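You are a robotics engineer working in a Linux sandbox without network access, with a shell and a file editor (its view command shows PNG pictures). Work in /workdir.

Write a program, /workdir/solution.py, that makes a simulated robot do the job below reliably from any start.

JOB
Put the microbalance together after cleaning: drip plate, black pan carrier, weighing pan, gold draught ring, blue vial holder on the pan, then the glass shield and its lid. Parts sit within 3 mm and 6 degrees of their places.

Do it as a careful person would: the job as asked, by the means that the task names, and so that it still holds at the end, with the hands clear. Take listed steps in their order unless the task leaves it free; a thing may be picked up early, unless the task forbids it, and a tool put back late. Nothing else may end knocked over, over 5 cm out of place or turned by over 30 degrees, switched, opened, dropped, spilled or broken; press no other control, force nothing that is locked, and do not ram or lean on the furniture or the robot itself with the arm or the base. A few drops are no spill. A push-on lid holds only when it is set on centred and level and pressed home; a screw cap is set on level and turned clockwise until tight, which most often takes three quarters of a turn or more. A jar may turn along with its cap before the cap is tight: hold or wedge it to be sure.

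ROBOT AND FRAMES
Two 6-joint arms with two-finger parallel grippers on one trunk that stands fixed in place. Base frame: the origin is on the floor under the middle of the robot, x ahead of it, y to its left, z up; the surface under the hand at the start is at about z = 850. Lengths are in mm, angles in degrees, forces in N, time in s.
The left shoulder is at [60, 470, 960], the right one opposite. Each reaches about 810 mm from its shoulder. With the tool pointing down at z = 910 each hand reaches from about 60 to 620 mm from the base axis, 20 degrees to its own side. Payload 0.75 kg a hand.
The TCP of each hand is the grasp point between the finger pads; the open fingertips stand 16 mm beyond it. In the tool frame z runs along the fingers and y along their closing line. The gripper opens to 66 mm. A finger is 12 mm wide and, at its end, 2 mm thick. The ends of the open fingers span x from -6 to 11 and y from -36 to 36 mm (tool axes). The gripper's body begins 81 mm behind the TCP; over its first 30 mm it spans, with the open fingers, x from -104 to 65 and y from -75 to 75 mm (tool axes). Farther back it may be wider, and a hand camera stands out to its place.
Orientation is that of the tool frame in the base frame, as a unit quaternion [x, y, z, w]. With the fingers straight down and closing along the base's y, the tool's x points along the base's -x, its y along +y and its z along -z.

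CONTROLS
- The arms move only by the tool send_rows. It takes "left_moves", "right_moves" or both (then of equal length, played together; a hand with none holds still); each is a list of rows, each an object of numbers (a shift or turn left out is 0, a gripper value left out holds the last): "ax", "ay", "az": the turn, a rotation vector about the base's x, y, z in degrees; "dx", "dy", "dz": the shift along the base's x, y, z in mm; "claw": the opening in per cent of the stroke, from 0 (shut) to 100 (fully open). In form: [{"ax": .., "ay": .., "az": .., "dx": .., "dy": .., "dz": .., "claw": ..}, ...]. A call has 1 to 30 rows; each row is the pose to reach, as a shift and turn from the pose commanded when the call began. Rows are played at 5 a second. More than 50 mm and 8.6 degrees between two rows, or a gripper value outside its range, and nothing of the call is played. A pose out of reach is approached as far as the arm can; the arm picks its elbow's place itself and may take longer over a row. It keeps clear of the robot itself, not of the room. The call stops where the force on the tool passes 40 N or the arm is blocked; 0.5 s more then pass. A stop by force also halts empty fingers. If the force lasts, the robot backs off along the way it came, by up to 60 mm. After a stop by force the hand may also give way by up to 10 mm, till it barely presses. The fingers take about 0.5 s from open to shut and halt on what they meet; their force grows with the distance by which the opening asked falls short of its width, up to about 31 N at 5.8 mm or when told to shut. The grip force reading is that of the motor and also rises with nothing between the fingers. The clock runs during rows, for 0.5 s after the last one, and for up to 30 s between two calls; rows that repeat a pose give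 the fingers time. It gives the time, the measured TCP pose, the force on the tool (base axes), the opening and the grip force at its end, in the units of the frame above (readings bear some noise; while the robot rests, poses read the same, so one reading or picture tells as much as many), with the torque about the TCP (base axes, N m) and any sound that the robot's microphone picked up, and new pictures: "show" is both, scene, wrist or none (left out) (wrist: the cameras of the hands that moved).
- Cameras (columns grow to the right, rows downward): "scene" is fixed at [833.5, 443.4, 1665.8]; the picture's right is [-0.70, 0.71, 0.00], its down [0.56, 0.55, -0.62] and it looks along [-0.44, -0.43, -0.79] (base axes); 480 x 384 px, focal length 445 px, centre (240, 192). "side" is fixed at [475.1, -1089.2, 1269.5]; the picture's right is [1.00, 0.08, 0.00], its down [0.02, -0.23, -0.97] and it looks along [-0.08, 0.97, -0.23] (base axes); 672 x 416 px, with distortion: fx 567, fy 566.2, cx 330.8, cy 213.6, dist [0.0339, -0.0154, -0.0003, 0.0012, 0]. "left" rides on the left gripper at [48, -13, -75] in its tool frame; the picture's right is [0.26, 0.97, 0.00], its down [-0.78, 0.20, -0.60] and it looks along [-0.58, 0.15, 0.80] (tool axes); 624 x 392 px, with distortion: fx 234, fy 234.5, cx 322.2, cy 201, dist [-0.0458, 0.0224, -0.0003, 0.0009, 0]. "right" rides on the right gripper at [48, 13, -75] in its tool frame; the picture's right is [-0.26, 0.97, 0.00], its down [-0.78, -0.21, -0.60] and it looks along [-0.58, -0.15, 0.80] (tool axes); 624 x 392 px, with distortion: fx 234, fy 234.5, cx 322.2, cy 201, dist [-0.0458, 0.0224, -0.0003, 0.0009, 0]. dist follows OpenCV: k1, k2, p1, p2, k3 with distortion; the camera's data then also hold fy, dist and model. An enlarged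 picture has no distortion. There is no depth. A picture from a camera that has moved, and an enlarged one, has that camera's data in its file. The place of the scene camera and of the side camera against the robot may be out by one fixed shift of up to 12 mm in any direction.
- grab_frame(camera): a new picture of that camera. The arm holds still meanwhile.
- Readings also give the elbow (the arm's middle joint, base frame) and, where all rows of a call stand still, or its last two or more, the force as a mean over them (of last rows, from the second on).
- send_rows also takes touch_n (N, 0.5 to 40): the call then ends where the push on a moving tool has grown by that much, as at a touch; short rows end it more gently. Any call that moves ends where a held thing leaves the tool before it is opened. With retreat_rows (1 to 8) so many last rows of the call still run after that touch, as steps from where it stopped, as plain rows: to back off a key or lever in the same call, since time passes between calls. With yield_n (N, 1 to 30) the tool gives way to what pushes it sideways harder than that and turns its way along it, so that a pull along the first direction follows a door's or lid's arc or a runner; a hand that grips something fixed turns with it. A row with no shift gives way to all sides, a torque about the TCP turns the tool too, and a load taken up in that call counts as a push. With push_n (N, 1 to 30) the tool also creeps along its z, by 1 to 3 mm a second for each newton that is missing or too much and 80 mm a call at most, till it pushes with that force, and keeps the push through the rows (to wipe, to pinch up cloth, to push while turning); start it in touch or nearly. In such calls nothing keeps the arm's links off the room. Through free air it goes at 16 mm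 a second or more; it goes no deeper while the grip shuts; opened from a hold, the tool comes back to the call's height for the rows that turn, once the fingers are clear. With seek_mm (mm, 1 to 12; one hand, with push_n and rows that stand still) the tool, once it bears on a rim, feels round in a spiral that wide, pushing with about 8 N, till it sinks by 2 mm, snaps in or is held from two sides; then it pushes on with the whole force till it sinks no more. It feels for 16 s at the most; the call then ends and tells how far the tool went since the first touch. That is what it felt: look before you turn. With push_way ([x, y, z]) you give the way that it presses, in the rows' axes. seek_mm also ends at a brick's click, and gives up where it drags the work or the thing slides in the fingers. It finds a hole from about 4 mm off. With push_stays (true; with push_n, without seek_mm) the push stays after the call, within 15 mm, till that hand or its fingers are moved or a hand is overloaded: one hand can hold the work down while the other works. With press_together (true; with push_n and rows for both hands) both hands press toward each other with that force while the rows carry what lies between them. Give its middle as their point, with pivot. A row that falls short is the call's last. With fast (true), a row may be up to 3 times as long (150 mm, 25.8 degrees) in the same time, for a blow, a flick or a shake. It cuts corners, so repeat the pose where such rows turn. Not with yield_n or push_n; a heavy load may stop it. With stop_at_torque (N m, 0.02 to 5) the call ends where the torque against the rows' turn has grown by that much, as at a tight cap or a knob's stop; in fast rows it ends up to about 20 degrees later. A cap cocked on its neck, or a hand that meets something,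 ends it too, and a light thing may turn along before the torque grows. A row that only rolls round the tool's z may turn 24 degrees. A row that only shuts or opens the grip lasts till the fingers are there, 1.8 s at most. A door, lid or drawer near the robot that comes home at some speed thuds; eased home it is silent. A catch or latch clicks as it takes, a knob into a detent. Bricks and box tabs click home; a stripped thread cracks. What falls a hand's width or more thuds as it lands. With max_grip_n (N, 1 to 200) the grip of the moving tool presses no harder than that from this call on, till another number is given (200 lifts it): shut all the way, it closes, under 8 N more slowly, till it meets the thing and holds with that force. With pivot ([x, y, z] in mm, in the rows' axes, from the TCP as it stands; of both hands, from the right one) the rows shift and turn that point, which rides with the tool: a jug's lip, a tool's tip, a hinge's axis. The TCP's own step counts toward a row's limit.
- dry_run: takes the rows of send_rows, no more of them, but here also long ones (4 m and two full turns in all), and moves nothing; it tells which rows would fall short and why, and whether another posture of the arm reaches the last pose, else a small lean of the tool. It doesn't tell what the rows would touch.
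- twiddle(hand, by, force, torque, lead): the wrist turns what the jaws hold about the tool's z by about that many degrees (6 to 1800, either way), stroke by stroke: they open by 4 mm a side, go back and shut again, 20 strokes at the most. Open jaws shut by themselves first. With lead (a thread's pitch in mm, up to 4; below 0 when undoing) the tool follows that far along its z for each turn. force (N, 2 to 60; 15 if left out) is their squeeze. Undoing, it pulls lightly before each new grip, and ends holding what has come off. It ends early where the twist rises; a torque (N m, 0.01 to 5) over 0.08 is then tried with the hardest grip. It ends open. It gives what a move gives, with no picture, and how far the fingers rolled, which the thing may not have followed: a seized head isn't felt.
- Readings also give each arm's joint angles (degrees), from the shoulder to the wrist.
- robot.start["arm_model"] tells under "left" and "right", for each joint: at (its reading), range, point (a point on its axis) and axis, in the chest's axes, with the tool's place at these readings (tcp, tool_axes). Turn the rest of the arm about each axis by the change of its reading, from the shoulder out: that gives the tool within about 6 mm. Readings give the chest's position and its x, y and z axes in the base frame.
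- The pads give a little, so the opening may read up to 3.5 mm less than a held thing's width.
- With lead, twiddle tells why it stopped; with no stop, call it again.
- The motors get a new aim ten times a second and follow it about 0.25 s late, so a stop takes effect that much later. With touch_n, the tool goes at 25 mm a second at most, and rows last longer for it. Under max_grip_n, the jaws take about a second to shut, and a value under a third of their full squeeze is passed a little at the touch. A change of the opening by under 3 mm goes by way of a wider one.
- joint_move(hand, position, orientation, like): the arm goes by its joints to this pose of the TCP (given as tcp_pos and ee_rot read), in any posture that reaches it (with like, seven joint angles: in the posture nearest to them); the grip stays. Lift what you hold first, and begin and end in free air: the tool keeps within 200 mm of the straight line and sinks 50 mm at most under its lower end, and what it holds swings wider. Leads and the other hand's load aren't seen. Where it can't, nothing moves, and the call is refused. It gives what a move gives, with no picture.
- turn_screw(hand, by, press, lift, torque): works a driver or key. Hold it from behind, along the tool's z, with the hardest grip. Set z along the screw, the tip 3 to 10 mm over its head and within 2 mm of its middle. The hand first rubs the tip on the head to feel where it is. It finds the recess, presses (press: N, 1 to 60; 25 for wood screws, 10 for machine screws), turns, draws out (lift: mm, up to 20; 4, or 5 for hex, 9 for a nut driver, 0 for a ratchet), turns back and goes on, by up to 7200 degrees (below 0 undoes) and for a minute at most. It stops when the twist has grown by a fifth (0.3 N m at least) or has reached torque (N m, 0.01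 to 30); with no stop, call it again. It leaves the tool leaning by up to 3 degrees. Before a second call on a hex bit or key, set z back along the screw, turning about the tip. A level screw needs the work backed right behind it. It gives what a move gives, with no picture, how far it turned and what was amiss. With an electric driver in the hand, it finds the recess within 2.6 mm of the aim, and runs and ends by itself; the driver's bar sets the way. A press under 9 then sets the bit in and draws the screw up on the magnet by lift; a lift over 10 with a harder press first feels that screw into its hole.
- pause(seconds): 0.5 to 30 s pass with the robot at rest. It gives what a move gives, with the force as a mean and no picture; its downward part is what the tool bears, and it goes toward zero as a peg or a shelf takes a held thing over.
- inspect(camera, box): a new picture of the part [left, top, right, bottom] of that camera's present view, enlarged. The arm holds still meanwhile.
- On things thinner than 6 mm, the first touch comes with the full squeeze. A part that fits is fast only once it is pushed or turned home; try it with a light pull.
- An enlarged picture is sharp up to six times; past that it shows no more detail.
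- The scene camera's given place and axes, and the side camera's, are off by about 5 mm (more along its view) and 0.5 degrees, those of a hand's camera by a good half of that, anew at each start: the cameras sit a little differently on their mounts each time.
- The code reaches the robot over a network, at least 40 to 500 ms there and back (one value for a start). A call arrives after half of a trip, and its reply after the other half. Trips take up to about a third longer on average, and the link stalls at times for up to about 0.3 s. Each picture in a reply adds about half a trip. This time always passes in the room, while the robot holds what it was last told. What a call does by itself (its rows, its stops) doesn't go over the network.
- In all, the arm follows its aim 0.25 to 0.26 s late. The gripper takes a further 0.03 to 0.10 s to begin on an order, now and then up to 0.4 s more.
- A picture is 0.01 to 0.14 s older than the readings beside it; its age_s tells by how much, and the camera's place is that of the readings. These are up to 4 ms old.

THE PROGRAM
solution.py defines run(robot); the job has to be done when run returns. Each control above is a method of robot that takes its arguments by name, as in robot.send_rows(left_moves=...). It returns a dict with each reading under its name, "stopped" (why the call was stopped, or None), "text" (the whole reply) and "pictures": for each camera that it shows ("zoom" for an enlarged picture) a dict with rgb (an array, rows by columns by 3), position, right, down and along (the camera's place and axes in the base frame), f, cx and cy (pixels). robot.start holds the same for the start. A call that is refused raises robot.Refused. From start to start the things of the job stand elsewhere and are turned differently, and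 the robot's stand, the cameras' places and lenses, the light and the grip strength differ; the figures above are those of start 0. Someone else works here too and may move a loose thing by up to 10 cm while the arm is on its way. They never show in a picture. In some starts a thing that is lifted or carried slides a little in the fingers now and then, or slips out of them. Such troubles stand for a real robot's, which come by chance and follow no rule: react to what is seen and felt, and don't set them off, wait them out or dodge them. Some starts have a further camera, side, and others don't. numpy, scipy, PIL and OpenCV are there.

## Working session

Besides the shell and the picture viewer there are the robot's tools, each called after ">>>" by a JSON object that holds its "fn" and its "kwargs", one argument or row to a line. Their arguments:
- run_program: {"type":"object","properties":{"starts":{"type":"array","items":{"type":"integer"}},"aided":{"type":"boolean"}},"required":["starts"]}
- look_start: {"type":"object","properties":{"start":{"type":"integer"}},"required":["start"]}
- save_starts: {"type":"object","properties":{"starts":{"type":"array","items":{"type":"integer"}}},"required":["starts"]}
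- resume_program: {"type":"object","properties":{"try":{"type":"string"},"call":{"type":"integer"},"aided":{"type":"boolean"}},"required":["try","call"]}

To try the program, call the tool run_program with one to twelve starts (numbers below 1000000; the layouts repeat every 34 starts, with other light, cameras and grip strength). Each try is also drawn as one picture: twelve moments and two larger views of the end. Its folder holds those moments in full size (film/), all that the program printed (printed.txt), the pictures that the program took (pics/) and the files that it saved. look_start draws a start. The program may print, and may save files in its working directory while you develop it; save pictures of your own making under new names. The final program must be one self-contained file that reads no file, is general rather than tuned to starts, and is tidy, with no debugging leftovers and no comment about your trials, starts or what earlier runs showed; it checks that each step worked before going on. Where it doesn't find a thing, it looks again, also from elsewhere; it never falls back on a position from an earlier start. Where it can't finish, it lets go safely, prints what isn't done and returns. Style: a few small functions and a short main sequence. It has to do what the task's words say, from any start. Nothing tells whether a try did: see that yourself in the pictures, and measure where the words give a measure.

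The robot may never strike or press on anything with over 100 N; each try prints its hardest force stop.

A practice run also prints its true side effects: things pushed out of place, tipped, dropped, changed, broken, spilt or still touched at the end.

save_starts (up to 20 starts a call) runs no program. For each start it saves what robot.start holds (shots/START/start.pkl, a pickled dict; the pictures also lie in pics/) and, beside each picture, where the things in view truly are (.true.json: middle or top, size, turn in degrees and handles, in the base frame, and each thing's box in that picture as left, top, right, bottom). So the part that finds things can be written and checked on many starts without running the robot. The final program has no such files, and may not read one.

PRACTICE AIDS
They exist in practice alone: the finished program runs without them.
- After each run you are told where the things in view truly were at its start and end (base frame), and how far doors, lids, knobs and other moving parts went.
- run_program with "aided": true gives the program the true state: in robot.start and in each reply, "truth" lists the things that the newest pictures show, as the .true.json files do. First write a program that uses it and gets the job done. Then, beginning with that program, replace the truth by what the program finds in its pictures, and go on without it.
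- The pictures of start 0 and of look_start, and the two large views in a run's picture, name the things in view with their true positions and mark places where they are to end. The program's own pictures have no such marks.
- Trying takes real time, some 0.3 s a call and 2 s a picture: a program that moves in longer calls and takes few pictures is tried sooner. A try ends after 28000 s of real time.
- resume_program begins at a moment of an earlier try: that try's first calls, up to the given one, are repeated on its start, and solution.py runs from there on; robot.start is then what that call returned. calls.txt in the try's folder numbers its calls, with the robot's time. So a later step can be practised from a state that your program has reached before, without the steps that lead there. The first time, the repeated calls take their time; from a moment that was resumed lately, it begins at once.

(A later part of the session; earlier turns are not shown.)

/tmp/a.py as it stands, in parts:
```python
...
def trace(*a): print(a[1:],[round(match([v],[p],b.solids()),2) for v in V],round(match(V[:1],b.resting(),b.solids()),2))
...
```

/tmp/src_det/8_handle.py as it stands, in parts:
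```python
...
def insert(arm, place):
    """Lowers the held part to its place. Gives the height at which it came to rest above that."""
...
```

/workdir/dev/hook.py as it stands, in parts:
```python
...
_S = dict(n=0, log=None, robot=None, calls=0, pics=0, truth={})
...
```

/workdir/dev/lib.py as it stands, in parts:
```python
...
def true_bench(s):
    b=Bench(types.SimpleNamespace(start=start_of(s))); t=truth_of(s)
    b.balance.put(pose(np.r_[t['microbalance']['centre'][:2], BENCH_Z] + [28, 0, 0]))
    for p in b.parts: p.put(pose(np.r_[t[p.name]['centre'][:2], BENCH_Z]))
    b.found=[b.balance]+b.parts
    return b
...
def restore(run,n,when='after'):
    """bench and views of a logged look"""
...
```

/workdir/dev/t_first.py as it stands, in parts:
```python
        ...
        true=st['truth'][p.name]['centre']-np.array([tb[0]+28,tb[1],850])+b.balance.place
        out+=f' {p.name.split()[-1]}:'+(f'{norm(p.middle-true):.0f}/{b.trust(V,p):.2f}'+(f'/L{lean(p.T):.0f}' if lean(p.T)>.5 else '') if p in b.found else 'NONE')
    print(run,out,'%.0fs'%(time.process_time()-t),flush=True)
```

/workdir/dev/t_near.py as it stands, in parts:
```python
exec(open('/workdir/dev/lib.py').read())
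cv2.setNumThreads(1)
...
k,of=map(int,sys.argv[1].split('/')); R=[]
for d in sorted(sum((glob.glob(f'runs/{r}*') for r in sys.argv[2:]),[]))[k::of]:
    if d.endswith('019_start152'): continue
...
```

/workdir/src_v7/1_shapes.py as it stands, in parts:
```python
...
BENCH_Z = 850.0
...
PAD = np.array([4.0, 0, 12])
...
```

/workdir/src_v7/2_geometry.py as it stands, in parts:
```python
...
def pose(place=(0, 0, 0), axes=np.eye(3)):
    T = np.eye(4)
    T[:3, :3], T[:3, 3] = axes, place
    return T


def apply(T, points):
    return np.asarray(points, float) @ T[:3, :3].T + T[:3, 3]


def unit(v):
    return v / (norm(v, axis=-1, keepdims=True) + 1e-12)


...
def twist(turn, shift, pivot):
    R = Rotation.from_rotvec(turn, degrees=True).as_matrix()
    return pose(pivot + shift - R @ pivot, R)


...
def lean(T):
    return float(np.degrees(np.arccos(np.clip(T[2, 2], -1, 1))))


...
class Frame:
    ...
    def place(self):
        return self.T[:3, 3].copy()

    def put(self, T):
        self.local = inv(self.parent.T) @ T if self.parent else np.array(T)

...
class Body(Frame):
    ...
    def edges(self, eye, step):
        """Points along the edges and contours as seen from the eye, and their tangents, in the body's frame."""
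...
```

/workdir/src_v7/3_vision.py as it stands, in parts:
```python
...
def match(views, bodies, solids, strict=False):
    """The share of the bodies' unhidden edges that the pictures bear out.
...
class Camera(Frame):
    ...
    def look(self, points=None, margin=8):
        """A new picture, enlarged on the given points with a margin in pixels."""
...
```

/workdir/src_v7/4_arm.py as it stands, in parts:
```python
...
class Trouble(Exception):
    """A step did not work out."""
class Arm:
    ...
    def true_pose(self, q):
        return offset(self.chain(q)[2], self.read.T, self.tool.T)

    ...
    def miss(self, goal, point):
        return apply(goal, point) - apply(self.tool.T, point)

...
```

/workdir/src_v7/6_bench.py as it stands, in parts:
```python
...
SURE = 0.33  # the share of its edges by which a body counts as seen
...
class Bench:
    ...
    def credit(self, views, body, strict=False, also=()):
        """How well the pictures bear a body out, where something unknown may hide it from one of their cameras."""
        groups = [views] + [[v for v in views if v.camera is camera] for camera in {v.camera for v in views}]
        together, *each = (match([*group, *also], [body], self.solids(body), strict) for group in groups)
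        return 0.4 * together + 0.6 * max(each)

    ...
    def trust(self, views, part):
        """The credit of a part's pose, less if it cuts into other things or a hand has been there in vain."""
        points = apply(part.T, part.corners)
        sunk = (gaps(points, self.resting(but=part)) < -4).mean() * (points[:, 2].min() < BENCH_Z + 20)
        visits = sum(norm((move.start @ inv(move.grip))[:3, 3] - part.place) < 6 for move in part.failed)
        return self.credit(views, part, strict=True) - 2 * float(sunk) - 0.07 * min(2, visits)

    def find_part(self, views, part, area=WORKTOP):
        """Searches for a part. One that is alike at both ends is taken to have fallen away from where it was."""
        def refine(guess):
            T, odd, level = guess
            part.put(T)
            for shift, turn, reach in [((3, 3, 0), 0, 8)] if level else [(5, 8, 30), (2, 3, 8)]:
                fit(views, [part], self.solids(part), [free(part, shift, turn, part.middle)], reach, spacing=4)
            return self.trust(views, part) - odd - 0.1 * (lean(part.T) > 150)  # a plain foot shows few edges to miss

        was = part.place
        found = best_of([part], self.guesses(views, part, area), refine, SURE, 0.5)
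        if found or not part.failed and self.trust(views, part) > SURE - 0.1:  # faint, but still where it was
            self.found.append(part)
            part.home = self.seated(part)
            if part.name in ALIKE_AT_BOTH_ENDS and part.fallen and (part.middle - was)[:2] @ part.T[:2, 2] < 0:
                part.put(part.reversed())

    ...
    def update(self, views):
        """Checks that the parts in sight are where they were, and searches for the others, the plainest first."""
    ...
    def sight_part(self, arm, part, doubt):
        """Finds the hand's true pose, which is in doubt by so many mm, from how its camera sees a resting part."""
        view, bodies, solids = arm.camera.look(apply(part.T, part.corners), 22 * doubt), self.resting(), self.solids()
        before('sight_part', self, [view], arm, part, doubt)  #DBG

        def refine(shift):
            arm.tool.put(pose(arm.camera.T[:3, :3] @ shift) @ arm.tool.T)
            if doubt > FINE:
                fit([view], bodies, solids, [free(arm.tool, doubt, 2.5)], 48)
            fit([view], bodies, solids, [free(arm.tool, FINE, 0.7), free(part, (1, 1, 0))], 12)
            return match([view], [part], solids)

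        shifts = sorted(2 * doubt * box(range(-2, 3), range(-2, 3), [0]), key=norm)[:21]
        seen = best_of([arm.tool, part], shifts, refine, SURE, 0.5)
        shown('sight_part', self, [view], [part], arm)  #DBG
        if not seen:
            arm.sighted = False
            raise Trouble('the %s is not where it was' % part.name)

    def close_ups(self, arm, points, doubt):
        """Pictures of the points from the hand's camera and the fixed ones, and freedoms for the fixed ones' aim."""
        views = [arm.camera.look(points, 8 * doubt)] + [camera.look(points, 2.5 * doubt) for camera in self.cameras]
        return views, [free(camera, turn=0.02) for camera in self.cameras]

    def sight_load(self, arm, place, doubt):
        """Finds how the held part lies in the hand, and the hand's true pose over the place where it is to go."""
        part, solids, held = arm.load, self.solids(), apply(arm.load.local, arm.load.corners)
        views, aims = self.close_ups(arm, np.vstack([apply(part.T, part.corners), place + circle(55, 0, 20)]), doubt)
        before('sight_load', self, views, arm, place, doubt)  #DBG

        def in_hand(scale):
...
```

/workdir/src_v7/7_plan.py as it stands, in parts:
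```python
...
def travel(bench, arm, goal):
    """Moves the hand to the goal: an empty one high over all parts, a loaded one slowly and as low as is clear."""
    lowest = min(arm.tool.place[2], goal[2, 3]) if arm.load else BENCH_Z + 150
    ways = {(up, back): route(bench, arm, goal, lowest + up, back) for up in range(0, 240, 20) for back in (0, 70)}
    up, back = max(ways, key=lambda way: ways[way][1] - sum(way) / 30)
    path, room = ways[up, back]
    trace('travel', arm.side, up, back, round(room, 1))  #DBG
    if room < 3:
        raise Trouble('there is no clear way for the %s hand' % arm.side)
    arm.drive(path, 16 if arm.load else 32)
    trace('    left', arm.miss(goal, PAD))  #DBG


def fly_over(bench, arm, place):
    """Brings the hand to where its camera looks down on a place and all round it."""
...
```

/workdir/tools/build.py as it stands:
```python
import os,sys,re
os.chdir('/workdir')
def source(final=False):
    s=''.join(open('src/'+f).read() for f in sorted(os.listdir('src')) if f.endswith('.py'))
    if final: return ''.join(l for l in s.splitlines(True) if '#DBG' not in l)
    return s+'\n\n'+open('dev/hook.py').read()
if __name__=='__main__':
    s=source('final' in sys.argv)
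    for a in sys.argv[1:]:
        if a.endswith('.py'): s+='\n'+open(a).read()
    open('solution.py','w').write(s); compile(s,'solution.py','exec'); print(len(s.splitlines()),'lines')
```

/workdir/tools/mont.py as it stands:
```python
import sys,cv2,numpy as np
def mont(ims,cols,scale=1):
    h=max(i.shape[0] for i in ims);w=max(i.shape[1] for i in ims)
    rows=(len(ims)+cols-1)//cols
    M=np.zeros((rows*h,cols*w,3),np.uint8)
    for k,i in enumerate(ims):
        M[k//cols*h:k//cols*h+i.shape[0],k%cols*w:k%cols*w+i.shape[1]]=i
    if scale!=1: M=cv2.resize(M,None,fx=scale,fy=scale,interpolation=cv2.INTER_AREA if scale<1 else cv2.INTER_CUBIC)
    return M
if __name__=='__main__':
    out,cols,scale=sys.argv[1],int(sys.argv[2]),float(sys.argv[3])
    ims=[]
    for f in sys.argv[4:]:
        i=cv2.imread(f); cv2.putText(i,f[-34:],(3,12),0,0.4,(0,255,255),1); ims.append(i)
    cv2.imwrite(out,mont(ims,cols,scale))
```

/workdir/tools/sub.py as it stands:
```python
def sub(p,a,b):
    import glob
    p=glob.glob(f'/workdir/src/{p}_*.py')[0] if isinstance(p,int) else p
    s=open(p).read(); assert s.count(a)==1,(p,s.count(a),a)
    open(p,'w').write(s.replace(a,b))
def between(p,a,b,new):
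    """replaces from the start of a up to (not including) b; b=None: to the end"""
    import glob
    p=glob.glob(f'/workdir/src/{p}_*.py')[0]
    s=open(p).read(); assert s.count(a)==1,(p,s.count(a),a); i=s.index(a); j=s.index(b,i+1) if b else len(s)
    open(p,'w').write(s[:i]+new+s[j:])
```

```bash
cd /workdir && export OMP_NUM_THREADS=1 && python - <<'EOF'
import sys; sys.path.insert(0,'/workdir/tools')
from sub import *
sub(6,'''            return self.trust(views, part) - odd - 0.1 * (lean(part.T) > 150)  # a plain foot shows few edges to miss
''','''            if lean(part.T) < 5 and part.place[2] < BENCH_Z + 10:
                part.put(pose((*part.place[:2], BENCH_Z)))
            return self.trust(views, part) - odd - 0.2 * (lean(part.T) > 150)  # a plain foot shows few edges to miss
''')
sub(6,"refine, SURE, 0.5)\n        if found or","refine, SURE, 0.5 if part.handled else 0.42)\n        if found or")
sub(6,'''            raise Trouble('the %s is not where it was' % part.name)

''','''            raise Trouble('the %s is not where it was' % part.name)
        self.check_others(view)

    def check_others(self, view):
        """Makes sure that no loose part has gone from where a hand's picture should show it."""
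        solids = self.solids()
        for part in self.parts:
            due = part in self.found and not part.home and len(view.edges(part, solids, 4).points) > 35
            if due and match([view], [part], solids) < 0.15:
                if self.credit([camera.look(apply(part.T, part.corners)) for camera in self.cameras], part) < SURE:
                    raise Trouble('the %s is not where it was' % part.name)

''')
sub(7,'''    trace('    left', arm.miss(goal, PAD))  #DBG
''','''    trace('    left', arm.miss(goal, PAD))  #DBG
    if norm(arm.miss(arm.true_pose(path[-1]), PAD)) > 18:
        raise Trouble('the %s hand is held up on its way' % arm.side)
''')
EOF
cat > dev/t_first2.py <<'EOF'
exec(open('/workdir/dev/lib.py').read())
cv2.setNumThreads(1)
# repeats the first survey from uncalibrated cameras: t_first2.py k/of cams runs...
import io
shown=lambda *a:None
k,of=map(int,sys.argv[1].split('/')); cams=int(sys.argv[2])
for d in sorted(sum((glob.glob(f'runs/{r}*') for r in sys.argv[3:]),[]))[k::of]:
    run=os.path.basename(d); b,V,st=restore(run,1); _S['log']=io.StringIO(); R=np.random.default_rng(len(run)+int(run.split('start')[1]))
    if cams==1: V=[v for v in V if v.camera.name=='scene']; b.cameras=b.cameras[:1]
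    b.found=[b.balance]
    for c in b.cameras: c.put(twist(R.normal(size=3)*.4,unit(c.place-b.balance.place)*R.normal()*5,b.balance.place+[0,0,60])@c.T)
    for p in b.parts: p.put(np.eye(4)); p.handled=False; p.failed=[]
    t=time.process_time(); b.update(V); tb=st['truth']['microbalance']['centre']; out=''
    for p in b.parts:
        true=st['truth'][p.name]['centre']-np.array([tb[0]+28,tb[1],850])+b.balance.place
        out+=f' {p.name.split()[-1]}:'+(f'{norm(p.middle-true):.0f}/{b.trust(V,p):.2f}'+(f'/L{lean(p.T):.0f}' if lean(p.T)>.5 else '') if p in b.found else 'NONE')
    print(run,out,'%.0fs'%(time.process_time()-t),flush=True)
EOF
time (python dev/t_first2.py 0/2 2 018 021 > /tmp/a.txt 2>&1 & python dev/t_first2.py 1/2 2 018 021 > /tmp/b.txt 2>&1; wait); cat /tmp/a.txt /tmp/b.txt
```

```text
018_start101  plate:1/0.58 carrier:0/0.69 pan:1/0.56 ring:1/0.55 holder:1/0.48 shield:1/0.68 lid:1/0.50 41s
018_start107  plate:2/0.69 carrier:1/0.77 pan:2/0.60 ring:1/0.69 holder:1/0.67 shield:1/0.72 lid:2/0.67 33s
018_start113  plate:1/0.54 carrier:2/0.73 pan:2/0.62 ring:2/0.65 holder:1/0.60 shield:3/0.73 lid:2/0.66 32s
018_start119  plate:0/0.65 carrier:1/0.64 pan:1/0.61 ring:1/0.65 holder:1/0.67 shield:1/0.76 lid:1/0.63 33s
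018_start125  plate:2/0.60 carrier:2/0.47 pan:2/0.55 ring:3/0.66 holder:1/0.66 shield:1/0.69 lid:2/0.54 25s
018_start131  plate:0/0.60 carrier:0/0.71 pan:1/0.63 ring:0/0.63 holder:1/0.60 shield:0/0.68 lid:1/0.36 41s
021_start0  plate:1/0.63 carrier:1/0.61 pan:1/0.55 ring:1/0.65 holder:1/0.58 shield:1/0.61 lid:1/0.49 27s
021_start13  plate:0/0.66 carrier:1/0.71 pan:1/0.60 ring:1/0.69 holder:1/0.61 shield:0/0.69 lid:1/0.50 29s
021_start4  plate:0/0.67 carrier:1/0.77 pan:1/0.60 ring:1/0.70 holder:1/0.65 shield:0/0.71 lid:1/0.68 27s
018_start104  plate:1/0.64 carrier:0/0.72 pan:1/0.63 ring:1/0.64 holder:1/0.66 shield:0/0.73 lid:1/0.59 37s
018_start110  plate:0/0.60 carrier:0/0.76 pan:1/0.61 ring:0/0.59 holder:0/0.64 shield:1/0.71 lid:1/0.65 33s
018_start116  plate:2/0.59 carrier:2/0.68 pan:2/0.65 ring:1/0.66 holder:1/0.60 shield:2/0.51 lid:1/0.47 27s
018_start122  plate:0/0.47 carrier:1/0.71 pan:1/0.58 ring:1/0.62 holder:1/0.58 shield:1/0.66 lid:1/0.64 30s
018_start128  plate:2/0.60 carrier:1/0.71 pan:1/0.61 ring:2/0.59 holder:2/0.60 shield:1/0.65 lid:1/0.63 75s
018_start134  plate:1/0.59 carrier:2/0.53 pan:2/0.54 ring:2/0.61 holder:2/0.57 shield:2/0.72 lid:1/0.61 22s
021_start1  plate:2/0.63 carrier:2/0.71 pan:2/0.53 ring:1/0.60 holder:2/0.67 shield:1/0.74 lid:2/0.70 25s
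021_start16  plate:1/0.62 carrier:1/0.74 pan:1/0.62 ring:0/0.66 holder:2/0.60 shield:0/0.73 lid:1/0.68 27s
021_start6  plate:1/0.63 carrier:0/0.75 pan:1/0.66 ring:1/0.65 holder:1/0.66 shield:1/0.80 lid:1/0.62 23s
real	5m3.911s
user	9m45.148s
sys	0m5.222s
```

```bash
cd /workdir && export OMP_NUM_THREADS=1 && python tools/build.py && rm -rf src_v8 && cp -r src src_v8 && (nohup python dev/t_search.py 0/1 2 > /tmp/search.txt 2>&1 &)
```

```text
1312 lines
```

>>> {"fn": "run_program", "kwargs": {
  "starts": [204,205,206,207,208,209,210,211,212,213,214,215]
}}

```text
start 204: the program ran to its end; ended at 733 s after 395 calls; force stops 0; side effects: none; picture: runs/022_start204/film.png
truly, at the start (base frame, mm): drip plate middle [595.0, -114.0, 857.0], turned -144.0 degrees; pan carrier middle [322.0, 300.0, 862.0], turned 116.0 degrees; weighing pan middle [360.0, -23.0, 857.0], turned 88.0 degrees; draught ring middle [404.0, -178.0, 873.0], turned 69.0 degrees; vial holder middle [356.0, 50.0, 870.0], turned 85.0 degrees; glass shield middle [431.0, 239.0, 900.0], turned 111.0 degrees; shield lid middle [583.0, 318.0, 866.0], turned -129.0 degrees; microbalance middle [555.0, 90.0, 893.0], turned -90.0 degrees; cell light button middle [658.0, -110.0, 1140.0], slid to -0.0 (shut 0.0, open 2.0)
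truly, at the end (base frame, mm): drip plate middle [583.0, 90.0, 909.0], turned -115.0 degrees; pan carrier middle [583.0, 90.0, 930.0], turned 91.0 degrees; weighing pan middle [584.0, 90.0, 944.0], turned 135.0 degrees; draught ring middle [584.0, 91.0, 928.0], turned 67.0 degrees; vial holder middle [584.0, 90.0, 965.0], turned 85.0 degrees; glass shield middle [583.0, 90.0, 952.0], turned 81.0 degrees; shield lid middle [583.0, 90.0, 1011.0], turned -110.0 degrees
truly, parts that move: cell light button slides from 0 (shut) to 2 (open) mm: -0 at the start, -0 to -0 on the way, -0 at the end; top drawer slides from 0 (shut) to 475 (open) mm: 0 at the start, 0 to 0 on the way, 0 at the end; second drawer slides from 0 (shut) to 475 (open) mm: 0 at the start, 0 to 0 on the way, 0 at the end; tare key slides from 0 (shut) to 2 (open) mm: -0 at the start, -0 to -0 on the way, -0 at the end; scale power key slides from 0 (shut) to 2 (open) mm: -0 at the start, -0 to -0 on the way, -0 at the end
the vial holder is not where it was
The balance is put together.
calls 395 pics 195 real 1237 cpu 170

start 205: the program ran to its end; ended at 612 s after 347 calls; force stops 0; side effects: none; picture: runs/022_start205/film.png
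truly, at the start (base frame, mm): drip plate middle [435.0, -129.0, 857.0], turned 79.0 degrees; pan carrier middle [255.0, 350.0, 862.0], turned -29.0 degrees; weighing pan middle [376.0, -14.0, 857.0], turned -69.0 degrees; draught ring middle [481.0, 17.0, 873.0], turned 167.0 degrees; vial holder middle [296.0, 41.0, 870.0], turned -16.0 degrees; glass shield middle [287.0, 248.0, 900.0], turned 78.0 degrees; shield lid middle [509.0, 317.0, 866.0], turned 106.0 degrees; microbalance middle [455.0, 140.0, 893.0], turned -90.0 degrees; cell light button middle [558.0, -60.0, 1140.0], slid to -0.0 (shut 0.0, open 2.0); tube cap middle [715.0, -113.0, 967.0], turned -140.0 degrees
truly, at the end (base frame, mm): drip plate middle [483.0, 140.0, 909.0], turned 139.0 degrees; pan carrier middle [483.0, 140.0, 930.0], turned -30.0 degrees; weighing pan middle [483.0, 140.0, 944.0], turned -40.0 degrees; draught ring middle [484.0, 141.0, 928.0], turned 137.0 degrees; vial holder middle [483.0, 140.0, 965.0], turned 12.0 degrees; glass shield middle [483.0, 139.0, 952.0], turned 77.0 degrees; shield lid middle [484.0, 139.0, 1011.0], turned 88.0 degrees; vortex mixer key middle [659.0, -435.0, 876.0], slid to -0.0 (shut 0.0, open 2.0); vortex cup middle [730.0, -435.0, 955.0], slid to -0.0 (shut 0.0, open 3.0)
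truly, parts that move: cell light button slides from 0 (shut) to 2 (open) mm: -0 at the start, -0 to -0 on the way, -0 at the end; top drawer slides from 0 (shut) to 475 (open) mm: 0 at the start, 0 to 0 on the way, 0 at the end; second drawer slides from 0 (shut) to 475 (open) mm: 0 at the start, 0 to 0 on the way, 0 at the end; tare key slides from 0 (shut) to 2 (open) mm: -0 at the start, -0 to -0 on the way, -0 at the end; scale power key slides from 0 (shut) to 2 (open) mm: -0 at the start, -0 to -0 on the way, -0 at the end; vortex mixer key slides from 0 (shut) to 2 (open) mm: -0 at the start, -0 to -0 on the way, -0 at the end; vortex cup slides from 0 (shut) to 3 (open) mm: -0 at the start, -0 to -0 on the way, -0 at the end
The balance is put together.
calls 347 pics 165 real 1016 cpu 92

start 206: the program ran to its end; ended at 591 s after 334 calls; force stops 0; side effects: none; picture: runs/022_start206/film.png
truly, at the start (base frame, mm): drip plate middle [502.0, -27.0, 857.0], turned -6.0 degrees; pan carrier middle [270.0, 325.0, 862.0], turned 154.0 degrees; weighing pan middle [261.0, 129.0, 857.0], turned 70.0 degrees; draught ring middle [394.0, -36.0, 873.0], turned -140.0 degrees; vial holder middle [347.0, 53.0, 870.0], turned 102.0 degrees; glass shield middle [281.0, 440.0, 900.0], turned 74.0 degrees; shield lid middle [459.0, 400.0, 866.0], turned 103.0 degrees; microbalance middle [455.0, 190.0, 893.0], turned -90.0 degrees
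truly, at the end (base frame, mm): drip plate middle [483.0, 190.0, 909.0], turned 38.0 degrees; pan carrier middle [483.0, 190.0, 930.0], turned 123.0 degrees; weighing pan middle [483.0, 190.0, 944.0], turned 85.0 degrees; draught ring middle [483.0, 190.0, 928.0], turned -110.0 degrees; vial holder middle [483.0, 190.0, 965.0], turned 131.0 degrees; glass shield middle [483.0, 190.0, 952.0], turned 49.0 degrees; shield lid middle [484.0, 190.0, 1011.0], turned 89.0 degrees; microbalance middle [455.0, 190.0, 893.0], turned -90.0 degrees; vortex mixer key middle [659.0, -385.0, 876.0], slid to -0.0 (shut 0.0, open 2.0)
truly, parts that move: vortex mixer key slides from 0 (shut) to 2 (open) mm: -0 at the start, -0 to -0 on the way, -0 at the end; cell light button slides from 0 (shut) to 2 (open) mm: -0 at the start, -0 to -0 on the way, -0 at the end; tare key slides from 0 (shut) to 2 (open) mm: -0 at the start, -0 to -0 on the way, -0 at the end; scale power key slides from 0 (shut) to 2 (open) mm: -0 at the start, -0 to -0 on the way, -0 at the end; top drawer slides from 0 (shut) to 475 (open) mm: 0 at the start, 0 to 0 on the way, 0 at the end
The balance is put together.
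calls 334 pics 165 real 1016 cpu 87

start 207: the program ran to its end; ended at 509 s after 333 calls; force stops 0; side effects: none; picture: runs/022_start207/film.png
truly, at the start (base frame, mm): drip plate middle [489.0, -23.0, 857.0], turned -28.0 degrees; pan carrier middle [278.0, 63.0, 862.0], turned -169.0 degrees; weighing pan middle [265.0, 176.0, 857.0], turned -81.0 degrees; draught ring middle [354.0, 4.0, 873.0], turned -178.0 degrees; vial holder middle [343.0, 81.0, 870.0], turned -152.0 degrees; glass shield middle [323.0, 385.0, 900.0], turned -112.0 degrees; shield lid middle [479.0, 420.0, 866.0], turned -5.0 degrees; cell light button middle [558.0, -10.0, 1140.0], slid to -0.0 (shut 0.0, open 2.0); microbalance middle [455.0, 190.0, 893.0], turned -90.0 degrees; tube cap middle [715.0, -63.0, 967.0], turned -140.0 degrees
truly, at the end (base frame, mm): drip plate middle [483.0, 190.0, 909.0], turned 4.0 degrees; pan carrier middle [483.0, 190.0, 930.0], turned -140.0 degrees; weighing pan middle [483.0, 190.0, 944.0], turned -68.0 degrees; draught ring middle [483.0, 190.0, 928.0], turned -148.0 degrees; vial holder middle [483.0, 191.0, 965.0], turned -124.0 degrees; glass shield middle [483.0, 190.0, 952.0], turned -125.0 degrees; shield lid middle [484.0, 189.0, 1011.0], turned -37.0 degrees; top drawer middle [419.0, -275.0, 736.0], slid to 0.0 (shut 0.0, open 475.0); vortex mixer key middle [659.0, -385.0, 876.0], slid to -0.0 (shut 0.0, open 2.0)
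truly, parts that move: cell light button slides from 0 (shut) to 2 (open) mm: -0 at the start, -0 to -0 on the way, -0 at the end; top drawer slides from 0 (shut) to 475 (open) mm: 0 at the start, 0 to 0 on the way, 0 at the end; vortex mixer key slides from 0 (shut) to 2 (open) mm: -0 at the start, -0 to -0 on the way, -0 at the end; tare key slides from 0 (shut) to 2 (open) mm: -0 at the start, -0 to -0 on the way, -0 at the end; scale power key slides from 0 (shut) to 2 (open) mm: -0 at the start, -0 to -0 on the way, -0 at the end; second drawer slides from 0 (shut) to 475 (open) mm: 0 at the start, 0 to 0 on the way, 0 at the end
The balance is put together.
calls 333 pics 165 real 895 cpu 76

start 208: the program ran to its end; ended at 522 s after 357 calls; force stops 0; side effects: none; picture: runs/022_start208/film.png
truly, at the start (base frame, mm): drip plate middle [554.0, -104.0, 857.0], turned -87.0 degrees; pan carrier middle [367.0, 41.0, 862.0], turned 137.0 degrees; weighing pan middle [287.0, 195.0, 857.0], turned -133.0 degrees; draught ring middle [367.0, -78.0, 873.0], turned -16.0 degrees; vial holder middle [329.0, -157.0, 870.0], turned 149.0 degrees; glass shield middle [395.0, 200.0, 900.0], turned -175.0 degrees; shield lid middle [540.0, 304.0, 866.0], turned -152.0 degrees; microbalance middle [505.0, 40.0, 893.0], turned -90.0 degrees; cell light button middle [608.0, -160.0, 1140.0], slid to -0.0 (shut 0.0, open 2.0)
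truly, at the end (base frame, mm): drip plate middle [533.0, 39.0, 909.0], turned -44.0 degrees; pan carrier middle [533.0, 40.0, 930.0], turned 122.0 degrees; weighing pan middle [533.0, 40.0, 944.0], turned -160.0 degrees; draught ring middle [533.0, 40.0, 928.0], turned -1.0 degrees; vial holder middle [534.0, 40.0, 965.0], turned 161.0 degrees; glass shield middle [534.0, 41.0, 952.0], turned 166.0 degrees; shield lid middle [534.0, 40.0, 1011.0], turned 146.0 degrees; top drawer middle [469.0, -425.0, 736.0], slid to 0.0 (shut 0.0, open 475.0); cell light button middle [608.0, -160.0, 1140.0], slid to -0.0 (shut 0.0, open 2.0)
truly, parts that move: cell light button slides from 0 (shut) to 2 (open) mm: -0 at the start, -0 to -0 on the way, -0 at the end; top drawer slides from 0 (shut) to 475 (open) mm: 0 at the start, 0 to 0 on the way, 0 at the end; tare key slides from 0 (shut) to 2 (open) mm: -0 at the start, -0 to -0 on the way, -0 at the end; scale power key slides from 0 (shut) to 2 (open) mm: -0 at the start, -0 to -0 on the way, -0 at the end; second drawer slides from 0 (shut) to 475 (open) mm: 0 at the start, 0 to 0 on the way, 0 at the end
The balance is put together.
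calls 357 pics 172 real 968 cpu 95

start 209: the program ran to its end; ended at 486 s after 347 calls; force stops 0; side effects: none; picture: runs/022_start209/film.png
truly, at the start (base frame, mm): drip plate middle [496.0, -26.0, 857.0], turned -73.0 degrees; pan carrier middle [292.0, 163.0, 862.0], turned 46.0 degrees; weighing pan middle [266.0, 82.0, 857.0], turned 107.0 degrees; draught ring middle [375.0, 4.0, 873.0], turned 94.0 degrees; vial holder middle [300.0, -30.0, 870.0], turned 79.0 degrees; glass shield middle [280.0, 296.0, 900.0], turned -165.0 degrees; shield lid middle [484.0, 402.0, 866.0], turned -39.0 degrees; microbalance middle [455.0, 140.0, 893.0], turned -90.0 degrees
truly, at the end (base frame, mm): drip plate middle [483.0, 140.0, 909.0], turned -42.0 degrees; pan carrier middle [483.0, 140.0, 930.0], turned 17.0 degrees; weighing pan middle [483.0, 140.0, 944.0], turned 115.0 degrees; draught ring middle [483.0, 140.0, 928.0], turned 108.0 degrees; vial holder middle [484.0, 140.0, 965.0], turned 95.0 degrees; glass shield middle [483.0, 140.0, 952.0], turned -165.0 degrees; shield lid middle [484.0, 140.0, 1011.0], turned -68.0 degrees; vortex mixer key middle [659.0, -435.0, 876.0], slid to -0.0 (shut 0.0, open 2.0); microbalance middle [455.0, 140.0, 893.0], turned -90.0 degrees
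truly, parts that move: top drawer slides from 0 (shut) to 475 (open) mm: 0 at the start, 0 to 0 on the way, 0 at the end; cell light button slides from 0 (shut) to 2 (open) mm: -0 at the start, -0 to -0 on the way, -0 at the end; tare key slides from 0 (shut) to 2 (open) mm: -0 at the start, -0 to -0 on the way, -0 at the end; scale power key slides from 0 (shut) to 2 (open) mm: -0 at the start, -0 to -0 on the way, -0 at the end; vortex mixer key slides from 0 (shut) to 2 (open) mm: -0 at the start, -0 to -0 on the way, -0 at the end; second drawer slides from 0 (shut) to 475 (open) mm: 0 at the start, 0 to 0 on the way, 0 at the end
the weighing pan is not where it was
The balance is put together.
calls 347 pics 175 real 914 cpu 95

start 210: the program ran to its end; ended at 668 s after 385 calls; force stops 0; side effects: none; picture: runs/022_start210/film.png
truly, at the start (base frame, mm): drip plate middle [545.0, -98.0, 857.0], turned 94.0 degrees; pan carrier middle [356.0, 115.0, 862.0], turned 71.0 degrees; weighing pan middle [328.0, 27.0, 857.0], turned 126.0 degrees; draught ring middle [436.0, -33.0, 873.0], turned -160.0 degrees; vial holder middle [405.0, -125.0, 870.0], turned 95.0 degrees; glass shield middle [363.0, 294.0, 900.0], turned -2.0 degrees; shield lid middle [504.0, 303.0, 866.0], turned -124.0 degrees; microbalance middle [505.0, 90.0, 893.0], turned -90.0 degrees; cell light button middle [608.0, -110.0, 1140.0], slid to -0.0 (shut 0.0, open 2.0)
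truly, at the end (base frame, mm): drip plate middle [533.0, 90.0, 909.0], turned 139.0 degrees; pan carrier middle [533.0, 90.0, 930.0], turned 73.0 degrees; weighing pan middle [533.0, 89.0, 944.0], turned 140.0 degrees; draught ring middle [533.0, 91.0, 928.0], turned -175.0 degrees; vial holder middle [534.0, 89.0, 965.0], turned 111.0 degrees; glass shield middle [533.0, 90.0, 952.0], turned -20.0 degrees; shield lid middle [533.0, 90.0, 1011.0], turned -168.0 degrees; top drawer middle [469.0, -375.0, 736.0], slid to 0.0 (shut 0.0, open 475.0)
truly, parts that move: cell light button slides from 0 (shut) to 2 (open) mm: -0 at the start, -0 to -0 on the way, -0 at the end; top drawer slides from 0 (shut) to 475 (open) mm: 0 at the start, 0 to 0 on the way, 0 at the end; second drawer slides from 0 (shut) to 475 (open) mm: 0 at the start, 0 to 0 on the way, 0 at the end; tare key slides from 0 (shut) to 2 (open) mm: -0 at the start, -0 to -0 on the way, -0 at the end; scale power key slides from 0 (shut) to 2 (open) mm: -0 at the start, -0 to -0 on the way, -0 at the end
The balance is put together.
calls 385 pics 185 real 1051 cpu 95

start 211: the program ran to its end; ended at 649 s after 382 calls; force stops 0; side effects: none; picture: runs/022_start211/film.png
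truly, at the start (base frame, mm): drip plate middle [551.0, -111.0, 857.0], turned -158.0 degrees; pan carrier middle [370.0, 138.0, 862.0], turned -43.0 degrees; weighing pan middle [380.0, -186.0, 857.0], turned 86.0 degrees; draught ring middle [398.0, -97.0, 873.0], turned -85.0 degrees; vial holder middle [339.0, -7.0, 870.0], turned -1.0 degrees; glass shield middle [409.0, 249.0, 900.0], turned 81.0 degrees; shield lid middle [554.0, 226.0, 866.0], turned 149.0 degrees; cell light button middle [608.0, -160.0, 1140.0], slid to -0.0 (shut 0.0, open 2.0); microbalance middle [505.0, 40.0, 893.0], turned -90.0 degrees
truly, at the end (base frame, mm): drip plate middle [533.0, 40.0, 909.0], turned -127.0 degrees; pan carrier middle [533.0, 40.0, 930.0], turned -73.0 degrees; weighing pan middle [533.0, 40.0, 944.0], turned 53.0 degrees; draught ring middle [533.0, 40.0, 928.0], turned -71.0 degrees; vial holder middle [533.0, 41.0, 965.0], turned 21.0 degrees; glass shield middle [533.0, 40.0, 952.0], turned 86.0 degrees; shield lid middle [533.0, 40.0, 1011.0], turned 104.0 degrees; top drawer middle [469.0, -425.0, 736.0], slid to 0.0 (shut 0.0, open 475.0); cell light button middle [608.0, -160.0, 1140.0], slid to -0.0 (shut 0.0, open 2.0)
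truly, parts that move: cell light button slides from 0 (shut) to 2 (open) mm: -0 at the start, -0 to -0 on the way, -0 at the end; top drawer slides from 0 (shut) to 475 (open) mm: 0 at the start, 0 to 0 on the way, 0 at the end; tare key slides from 0 (shut) to 2 (open) mm: -0 at the start, -0 to -0 on the way, -0 at the end; scale power key slides from 0 (shut) to 2 (open) mm: -0 at the start, -0 to -0 on the way, -0 at the end; second drawer slides from 0 (shut) to 475 (open) mm: 0 at the start, 0 to 0 on the way, 0 at the end
stopped in row 12 (right hand): the held thing left the tool; the commanded pose is now the measured one
The balance is put together.
calls 382 pics 176 real 1127 cpu 138

start 212: the program ran to its end; ended at 465 s after 325 calls; force stops 0; side effects: none; picture: runs/022_start212/film.png
truly, at the start (base frame, mm): drip plate middle [492.0, -63.0, 857.0], turned -176.0 degrees; pan carrier middle [324.0, 213.0, 862.0], turned 22.0 degrees; weighing pan middle [275.0, 44.0, 857.0], turned -42.0 degrees; draught ring middle [397.0, 61.0, 873.0], turned -69.0 degrees; vial holder middle [547.0, 74.0, 870.0], turned 140.0 degrees; glass shield middle [330.0, 407.0, 900.0], turned -18.0 degrees; shield lid middle [475.0, 349.0, 866.0], turned 156.0 degrees; cell light button middle [558.0, -10.0, 1140.0], slid to -0.0 (shut 0.0, open 2.0); microbalance middle [455.0, 190.0, 893.0], turned -90.0 degrees; top drawer middle [419.0, -275.0, 736.0], slid to 0.0 (shut 0.0, open 475.0); tube cap middle [715.0, -63.0, 967.0], turned -140.0 degrees; tube cap middle [715.0, -125.0, 967.0], turned -118.0 degrees
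truly, at the end (base frame, mm): drip plate middle [483.0, 190.0, 909.0], turned -131.0 degrees; pan carrier middle [483.0, 190.0, 930.0], turned 39.0 degrees; weighing pan middle [483.0, 190.0, 944.0], turned -11.0 degrees; draught ring middle [483.0, 190.0, 928.0], turned -39.0 degrees; vial holder middle [483.0, 189.0, 965.0], turned 94.0 degrees; glass shield middle [482.0, 190.0, 952.0], turned -48.0 degrees; shield lid middle [482.0, 190.0, 1011.0], turned 144.0 degrees; microbalance middle [455.0, 190.0, 893.0], turned -90.0 degrees; vortex mixer key middle [659.0, -385.0, 876.0], slid to -0.0 (shut 0.0, open 2.0)
truly, parts that move: cell light button slides from 0 (shut) to 2 (open) mm: -0 at the start, -0 to -0 on the way, -0 at the end; top drawer slides from 0 (shut) to 475 (open) mm: 0 at the start, 0 to 0 on the way, 0 at the end; tare key slides from 0 (shut) to 2 (open) mm: -0 at the start, -0 to -0 on the way, -0 at the end; scale power key slides from 0 (shut) to 2 (open) mm: -0 at the start, -0 to -0 on the way, -0 at the end; vortex mixer key slides from 0 (shut) to 2 (open) mm: -0 at the start, -0 to -0 on the way, -0 at the end; second drawer slides from 0 (shut) to 475 (open) mm: 0 at the start, 0 to 0 on the way, 0 at the end
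The balance is put together.
calls 325 pics 165 real 897 cpu 90

start 213: the program ran to its end; ended at 496 s after 348 calls; force stops 0; side effects: none; picture: runs/022_start213/film.png
truly, at the start (base frame, mm): drip plate middle [501.0, -177.0, 857.0], turned -85.0 degrees; pan carrier middle [274.0, 28.0, 862.0], turned 80.0 degrees; weighing pan middle [463.0, -283.0, 857.0], turned 175.0 degrees; draught ring middle [263.0, -235.0, 873.0], turned 156.0 degrees; vial holder middle [328.0, -124.0, 870.0], turned 48.0 degrees; glass shield middle [303.0, 129.0, 900.0], turned 85.0 degrees; shield lid middle [454.0, 181.0, 866.0], turned -28.0 degrees; cell light button middle [558.0, -210.0, 1140.0], slid to -0.0 (shut 0.0, open 2.0); microbalance middle [455.0, -10.0, 893.0], turned -90.0 degrees; tube cap middle [715.0, -263.0, 967.0], turned -140.0 degrees
truly, at the end (base frame, mm): drip plate middle [484.0, -9.0, 909.0], turned -67.0 degrees; pan carrier middle [483.0, -10.0, 930.0], turned 49.0 degrees; weighing pan middle [483.0, -10.0, 944.0], turned 161.0 degrees; draught ring middle [483.0, -9.0, 928.0], turned -171.0 degrees; vial holder middle [483.0, -10.0, 965.0], turned 64.0 degrees; glass shield middle [483.0, -11.0, 952.0], turned 73.0 degrees; shield lid middle [483.0, -11.0, 1011.0], turned -72.0 degrees; cell light button middle [558.0, -210.0, 1140.0], slid to -0.0 (shut 0.0, open 2.0); vortex mixer key middle [659.0, -585.0, 876.0], slid to -0.0 (shut 0.0, open 2.0)
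truly, parts that move: cell light button slides from 0 (shut) to 2 (open) mm: -0 at the start, -0 to -0 on the way, -0 at the end; top drawer slides from 0 (shut) to 475 (open) mm: 0 at the start, 0 to 0 on the way, 0 at the end; tare key slides from 0 (shut) to 2 (open) mm: -0 at the start, -0 to -0 on the way, -0 at the end; scale power key slides from 0 (shut) to 2 (open) mm: -0 at the start, -0 to -0 on the way, -0 at the end; vortex mixer key slides from 0 (shut) to 2 (open) mm: -0 at the start, -0 to -0 on the way, -0 at the end
The balance is put together.
calls 348 pics 172 real 909 cpu 90

start 214: the program ran to its end; ended at 683 s after 367 calls; force stops 0; side effects: none; picture: runs/022_start214/film.png
truly, at the start (base frame, mm): drip plate middle [557.0, -224.0, 857.0], turned -174.0 degrees; pan carrier middle [500.0, -115.0, 862.0], turned -170.0 degrees; weighing pan middle [335.0, -15.0, 857.0], turned 57.0 degrees; draught ring middle [422.0, -201.0, 873.0], turned 140.0 degrees; vial holder middle [393.0, -119.0, 870.0], turned 12.0 degrees; glass shield middle [371.0, 244.0, 900.0], turned 72.0 degrees; shield lid middle [542.0, 138.0, 866.0], turned 174.0 degrees; cell light button middle [608.0, -210.0, 1140.0], slid to -0.0 (shut 0.0, open 2.0); microbalance middle [505.0, -10.0, 893.0], turned -90.0 degrees; tube cap middle [765.0, -263.0, 967.0], turned -140.0 degrees; tube cap middle [765.0, -325.0, 967.0], turned -118.0 degrees; top drawer middle [469.0, -475.0, 736.0], slid to 0.0 (shut 0.0, open 475.0); empty tube middle [765.0, -263.0, 912.0], turned -140.0 degrees
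truly, at the end (base frame, mm): drip plate middle [533.0, -10.0, 909.0], turned 169.0 degrees; pan carrier middle [533.0, -10.0, 930.0], turned 128.0 degrees; weighing pan middle [533.0, -10.0, 944.0], turned 72.0 degrees; draught ring middle [533.0, -10.0, 928.0], turned -174.0 degrees; vial holder middle [533.0, -10.0, 965.0], turned 43.0 degrees; glass shield middle [534.0, -10.0, 952.0], turned 35.0 degrees; shield lid middle [533.0, -9.0, 1011.0], turned -172.0 degrees
truly, parts that move: cell light button slides from 0 (shut) to 2 (open) mm: -0 at the start, -0 to -0 on the way, -0 at the end; top drawer slides from 0 (shut) to 475 (open) mm: 0 at the start, 0 to 0 on the way, 0 at the end; tare key slides from 0 (shut) to 2 (open) mm: -0 at the start, -0 to -0 on the way, -0 at the end; scale power key slides from 0 (shut) to 2 (open) mm: -0 at the start, -0 to -0 on the way, -0 at the end; vortex mixer key slides from 0 (shut) to 2 (open) mm: -0 at the start, -0 to -0 on the way, -0 at the end
the glass shield is not where it was
The balance is put together.
calls 367 pics 176 real 1130 cpu 133

start 215: the program ran to its end; ended at 535 s after 347 calls; force stops 0; side effects: none; picture: runs/022_start215/film.png
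truly, at the start (base frame, mm): drip plate middle [508.0, -100.0, 857.0], turned -177.0 degrees; pan carrier middle [307.0, 21.0, 862.0], turned -44.0 degrees; weighing pan middle [309.0, -151.0, 857.0], turned 177.0 degrees; draught ring middle [419.0, -208.0, 873.0], turned 164.0 degrees; vial holder middle [408.0, -78.0, 870.0], turned 113.0 degrees; glass shield middle [325.0, 212.0, 900.0], turned 144.0 degrees; shield lid middle [524.0, 208.0, 866.0], turned 39.0 degrees; microbalance middle [505.0, 40.0, 893.0], turned -90.0 degrees; cell light button middle [608.0, -160.0, 1140.0], slid to -0.0 (shut 0.0, open 2.0)
truly, at the end (base frame, mm): drip plate middle [533.0, 41.0, 909.0], turned 156.0 degrees; pan carrier middle [533.0, 40.0, 930.0], turned -44.0 degrees; weighing pan middle [534.0, 39.0, 944.0], turned -168.0 degrees; draught ring middle [533.0, 40.0, 928.0], turned -152.0 degrees; vial holder middle [533.0, 40.0, 965.0], turned 127.0 degrees; glass shield middle [533.0, 39.0, 952.0], turned 122.0 degrees; shield lid middle [533.0, 40.0, 1011.0], turned 54.0 degrees; top drawer middle [469.0, -425.0, 736.0], slid to 0.0 (shut 0.0, open 475.0); cell light button middle [608.0, -160.0, 1140.0], slid to -0.0 (shut 0.0, open 2.0)
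truly, parts that move: cell light button slides from 0 (shut) to 2 (open) mm: -0 at the start, -0 to -0 on the way, -0 at the end; top drawer slides from 0 (shut) to 475 (open) mm: 0 at the start, 0 to 0 on the way, 0 at the end; tare key slides from 0 (shut) to 2 (open) mm: -0 at the start, -0 to -0 on the way, -0 at the end; second drawer slides from 0 (shut) to 475 (open) mm: 0 at the start, 0 to 0 on the way, 0 at the end
The balance is put together.
calls 347 pics 166 real 937 cpu 83
```

```bash
cd /workdir; python dev/digest.py 022 | grep -E "<<|x1[0-9]|x2[0-9]|room" | cut -c1-330 | head -24; grep -v " OK " /tmp/search.txt
```

```text
[58] plate L35 c2 sight_hand9.48 P10.46x21 s1 P11.60 s2 G2.1 L12.62(-3.4,-3.8,106 l1 t36) s5 L13.63(0.4,0.5,68 l1 t36) s3 L14.67(0.1,0.4,53 l0 t36) R15.71 => True [0.3 0.2 0. ] 0.0
[151] pan L30 c2 P24.55 s1 P25.55 s4 G48.4 L26.52x12(0.0,-1.8,122 l0 t30) s5 L27.56(0.2,0.5,100 l0 t30) s4 L28.54(0.5,0.1,87 l0 t30) R29.56 => True [0.5 0. 0.5] 0.3
[243] holder L30 c2 P38.14x21 <<246 TROUBLE the vial holder is not where it was>> <<255 found vial holder True [417.7 25.3 850. ] 0 0 TRUE [None, None]>>
[255] holder L35 c3 sight_hand40.57 P41.60 s1 P42.61 s5 G17.7 L43.46x12(-6.7,-5.3,133 l2 t35) s3 L44.50x10(-0.6,-0.2,108 l0 t35) s3 L45.54(-0.0,0.5,95 l0 t35) R46.59 => True [0.3 0.1 0.6] 0.4
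[159] ring L50 c13 P24.67 s1 P25.73 s6 G61.7 L26.74x16(0.0,-1.0,126 l0 t51) s7 L27.70(0.0,1.1,68 l0 t50) s4 L28.72(0.7,1.1,55 l0 t50) R29.69 => True [0.9 0.7 0.1] 0.1
[110] pan L30 c2 P18.65 s1 P19.66 s4 G49.2 L20.55(-2.7,4.4,125 l2 t32) s5 L21.55(-0.8,0.5,96 l0 t32) s5 L22.57(0.6,0.0,89 l2 t34) <<142 BLOCKED [0.6 0. 2.3]>> s1 L23.54(1.3,-0.8,100 l2 t35) s7 L24.57(0.1,0.1,87 l1 t35) R25.62 => True [ 0.3 -0.2 0.5] 0.4
[220] holder L35 c3 P34.63 s1 P35.66 s5 G18.0 L36.53(-1.2,0.4,132 l1 t36) s5 L37.48x10(1.2,-0.6,108 l0 t36) s5 L38.59(0.4,-0.1,95 l0 t37) R39.65 => True [ 0.5 -0.1 0.5] 0.2
[109] pan L20 c0 P17.05x21 <<112 TROUBLE the weighing pan is not where it was>> <<121 found weighing pan True [326.6 128.5 850. ] 0 0 TRUE [None, None]>>
[113] pan R45 c7 P18.56 s1 P19.57 s4 G48.2 <<125 STOPPED stopped in row 12 (right hand): the held thing left the tool; the commanded pose is now the measured o>> <<125 TROUBLE stopped in row 12 (right hand): the held thing left the tool; the commanded pose is now the measured o>> <<136 found weighing pan True [ 376.6 -180.2 850.
[178] ring L35 c2 P28.60 s1 P29.65 s6 G62.0 L30.63(-0.0,-0.6,133 l0 t36) s7 L31.68x16(1.5,0.7,68 l2 t35) s8 L32.65x16(0.2,0.3,55 l0 t35) R33.67 => True [-0.2 0.4 0. ] 0.1
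[232] holder L35 c3 P35.53 s1 P36.58 s9 G18.0 L37.48x12(-5.3,0.1,134 l1 t36) s3 L38.52x10(0.3,-0.8,109 l0 t36) s6 L39.55(-0.3,1.0,95 l0 t36) R40.57 => True [-0.3 0.9 0.6] 0.2
[245] shield R35 c2 P39.72 s1 P40.73 s4 G3.0 L41.74(-4.6,1.1,133 l3 t35) s6 L42.77(-0.2,-0.9,64 l0 t35) s7 L43.74(3.0,2.2,58 l2 t33) <<280 BLOCKED [3. 2.2 6.1]>> s1 L44.76(3.6,2.3,69 l2 t33) s3 L45.78(-0.8,-0.4,53 l1 t34) R46.82 => True [-0.8 -1. 0.1] 0.1
[212] holder R35 c3 P31.65 s1 P32.65 s4 G18.7 L33.47x12(-1.9,0.2,137 l1 t36) s4 L34.49x10(-0.0,-0.7,108 l1 t36) s5 L35.53x10(0.5,-0.3,95 l0 t36) R36.59 => True [ 0.5 -0.3 0.5] 0.2
[258] shield L45 c7 sight_hand38.51 P39.11x21 <<263 TROUBLE the glass shield is not where it was>> <<272 found glass shield True [322.7 182.7 850. ] 0 0 TRUE [None, None]>>
014_start21 5 pan carrier WRONG 130.2 lean 0 58 best 0.35 at 1 of 26 36s
36 of 37
```

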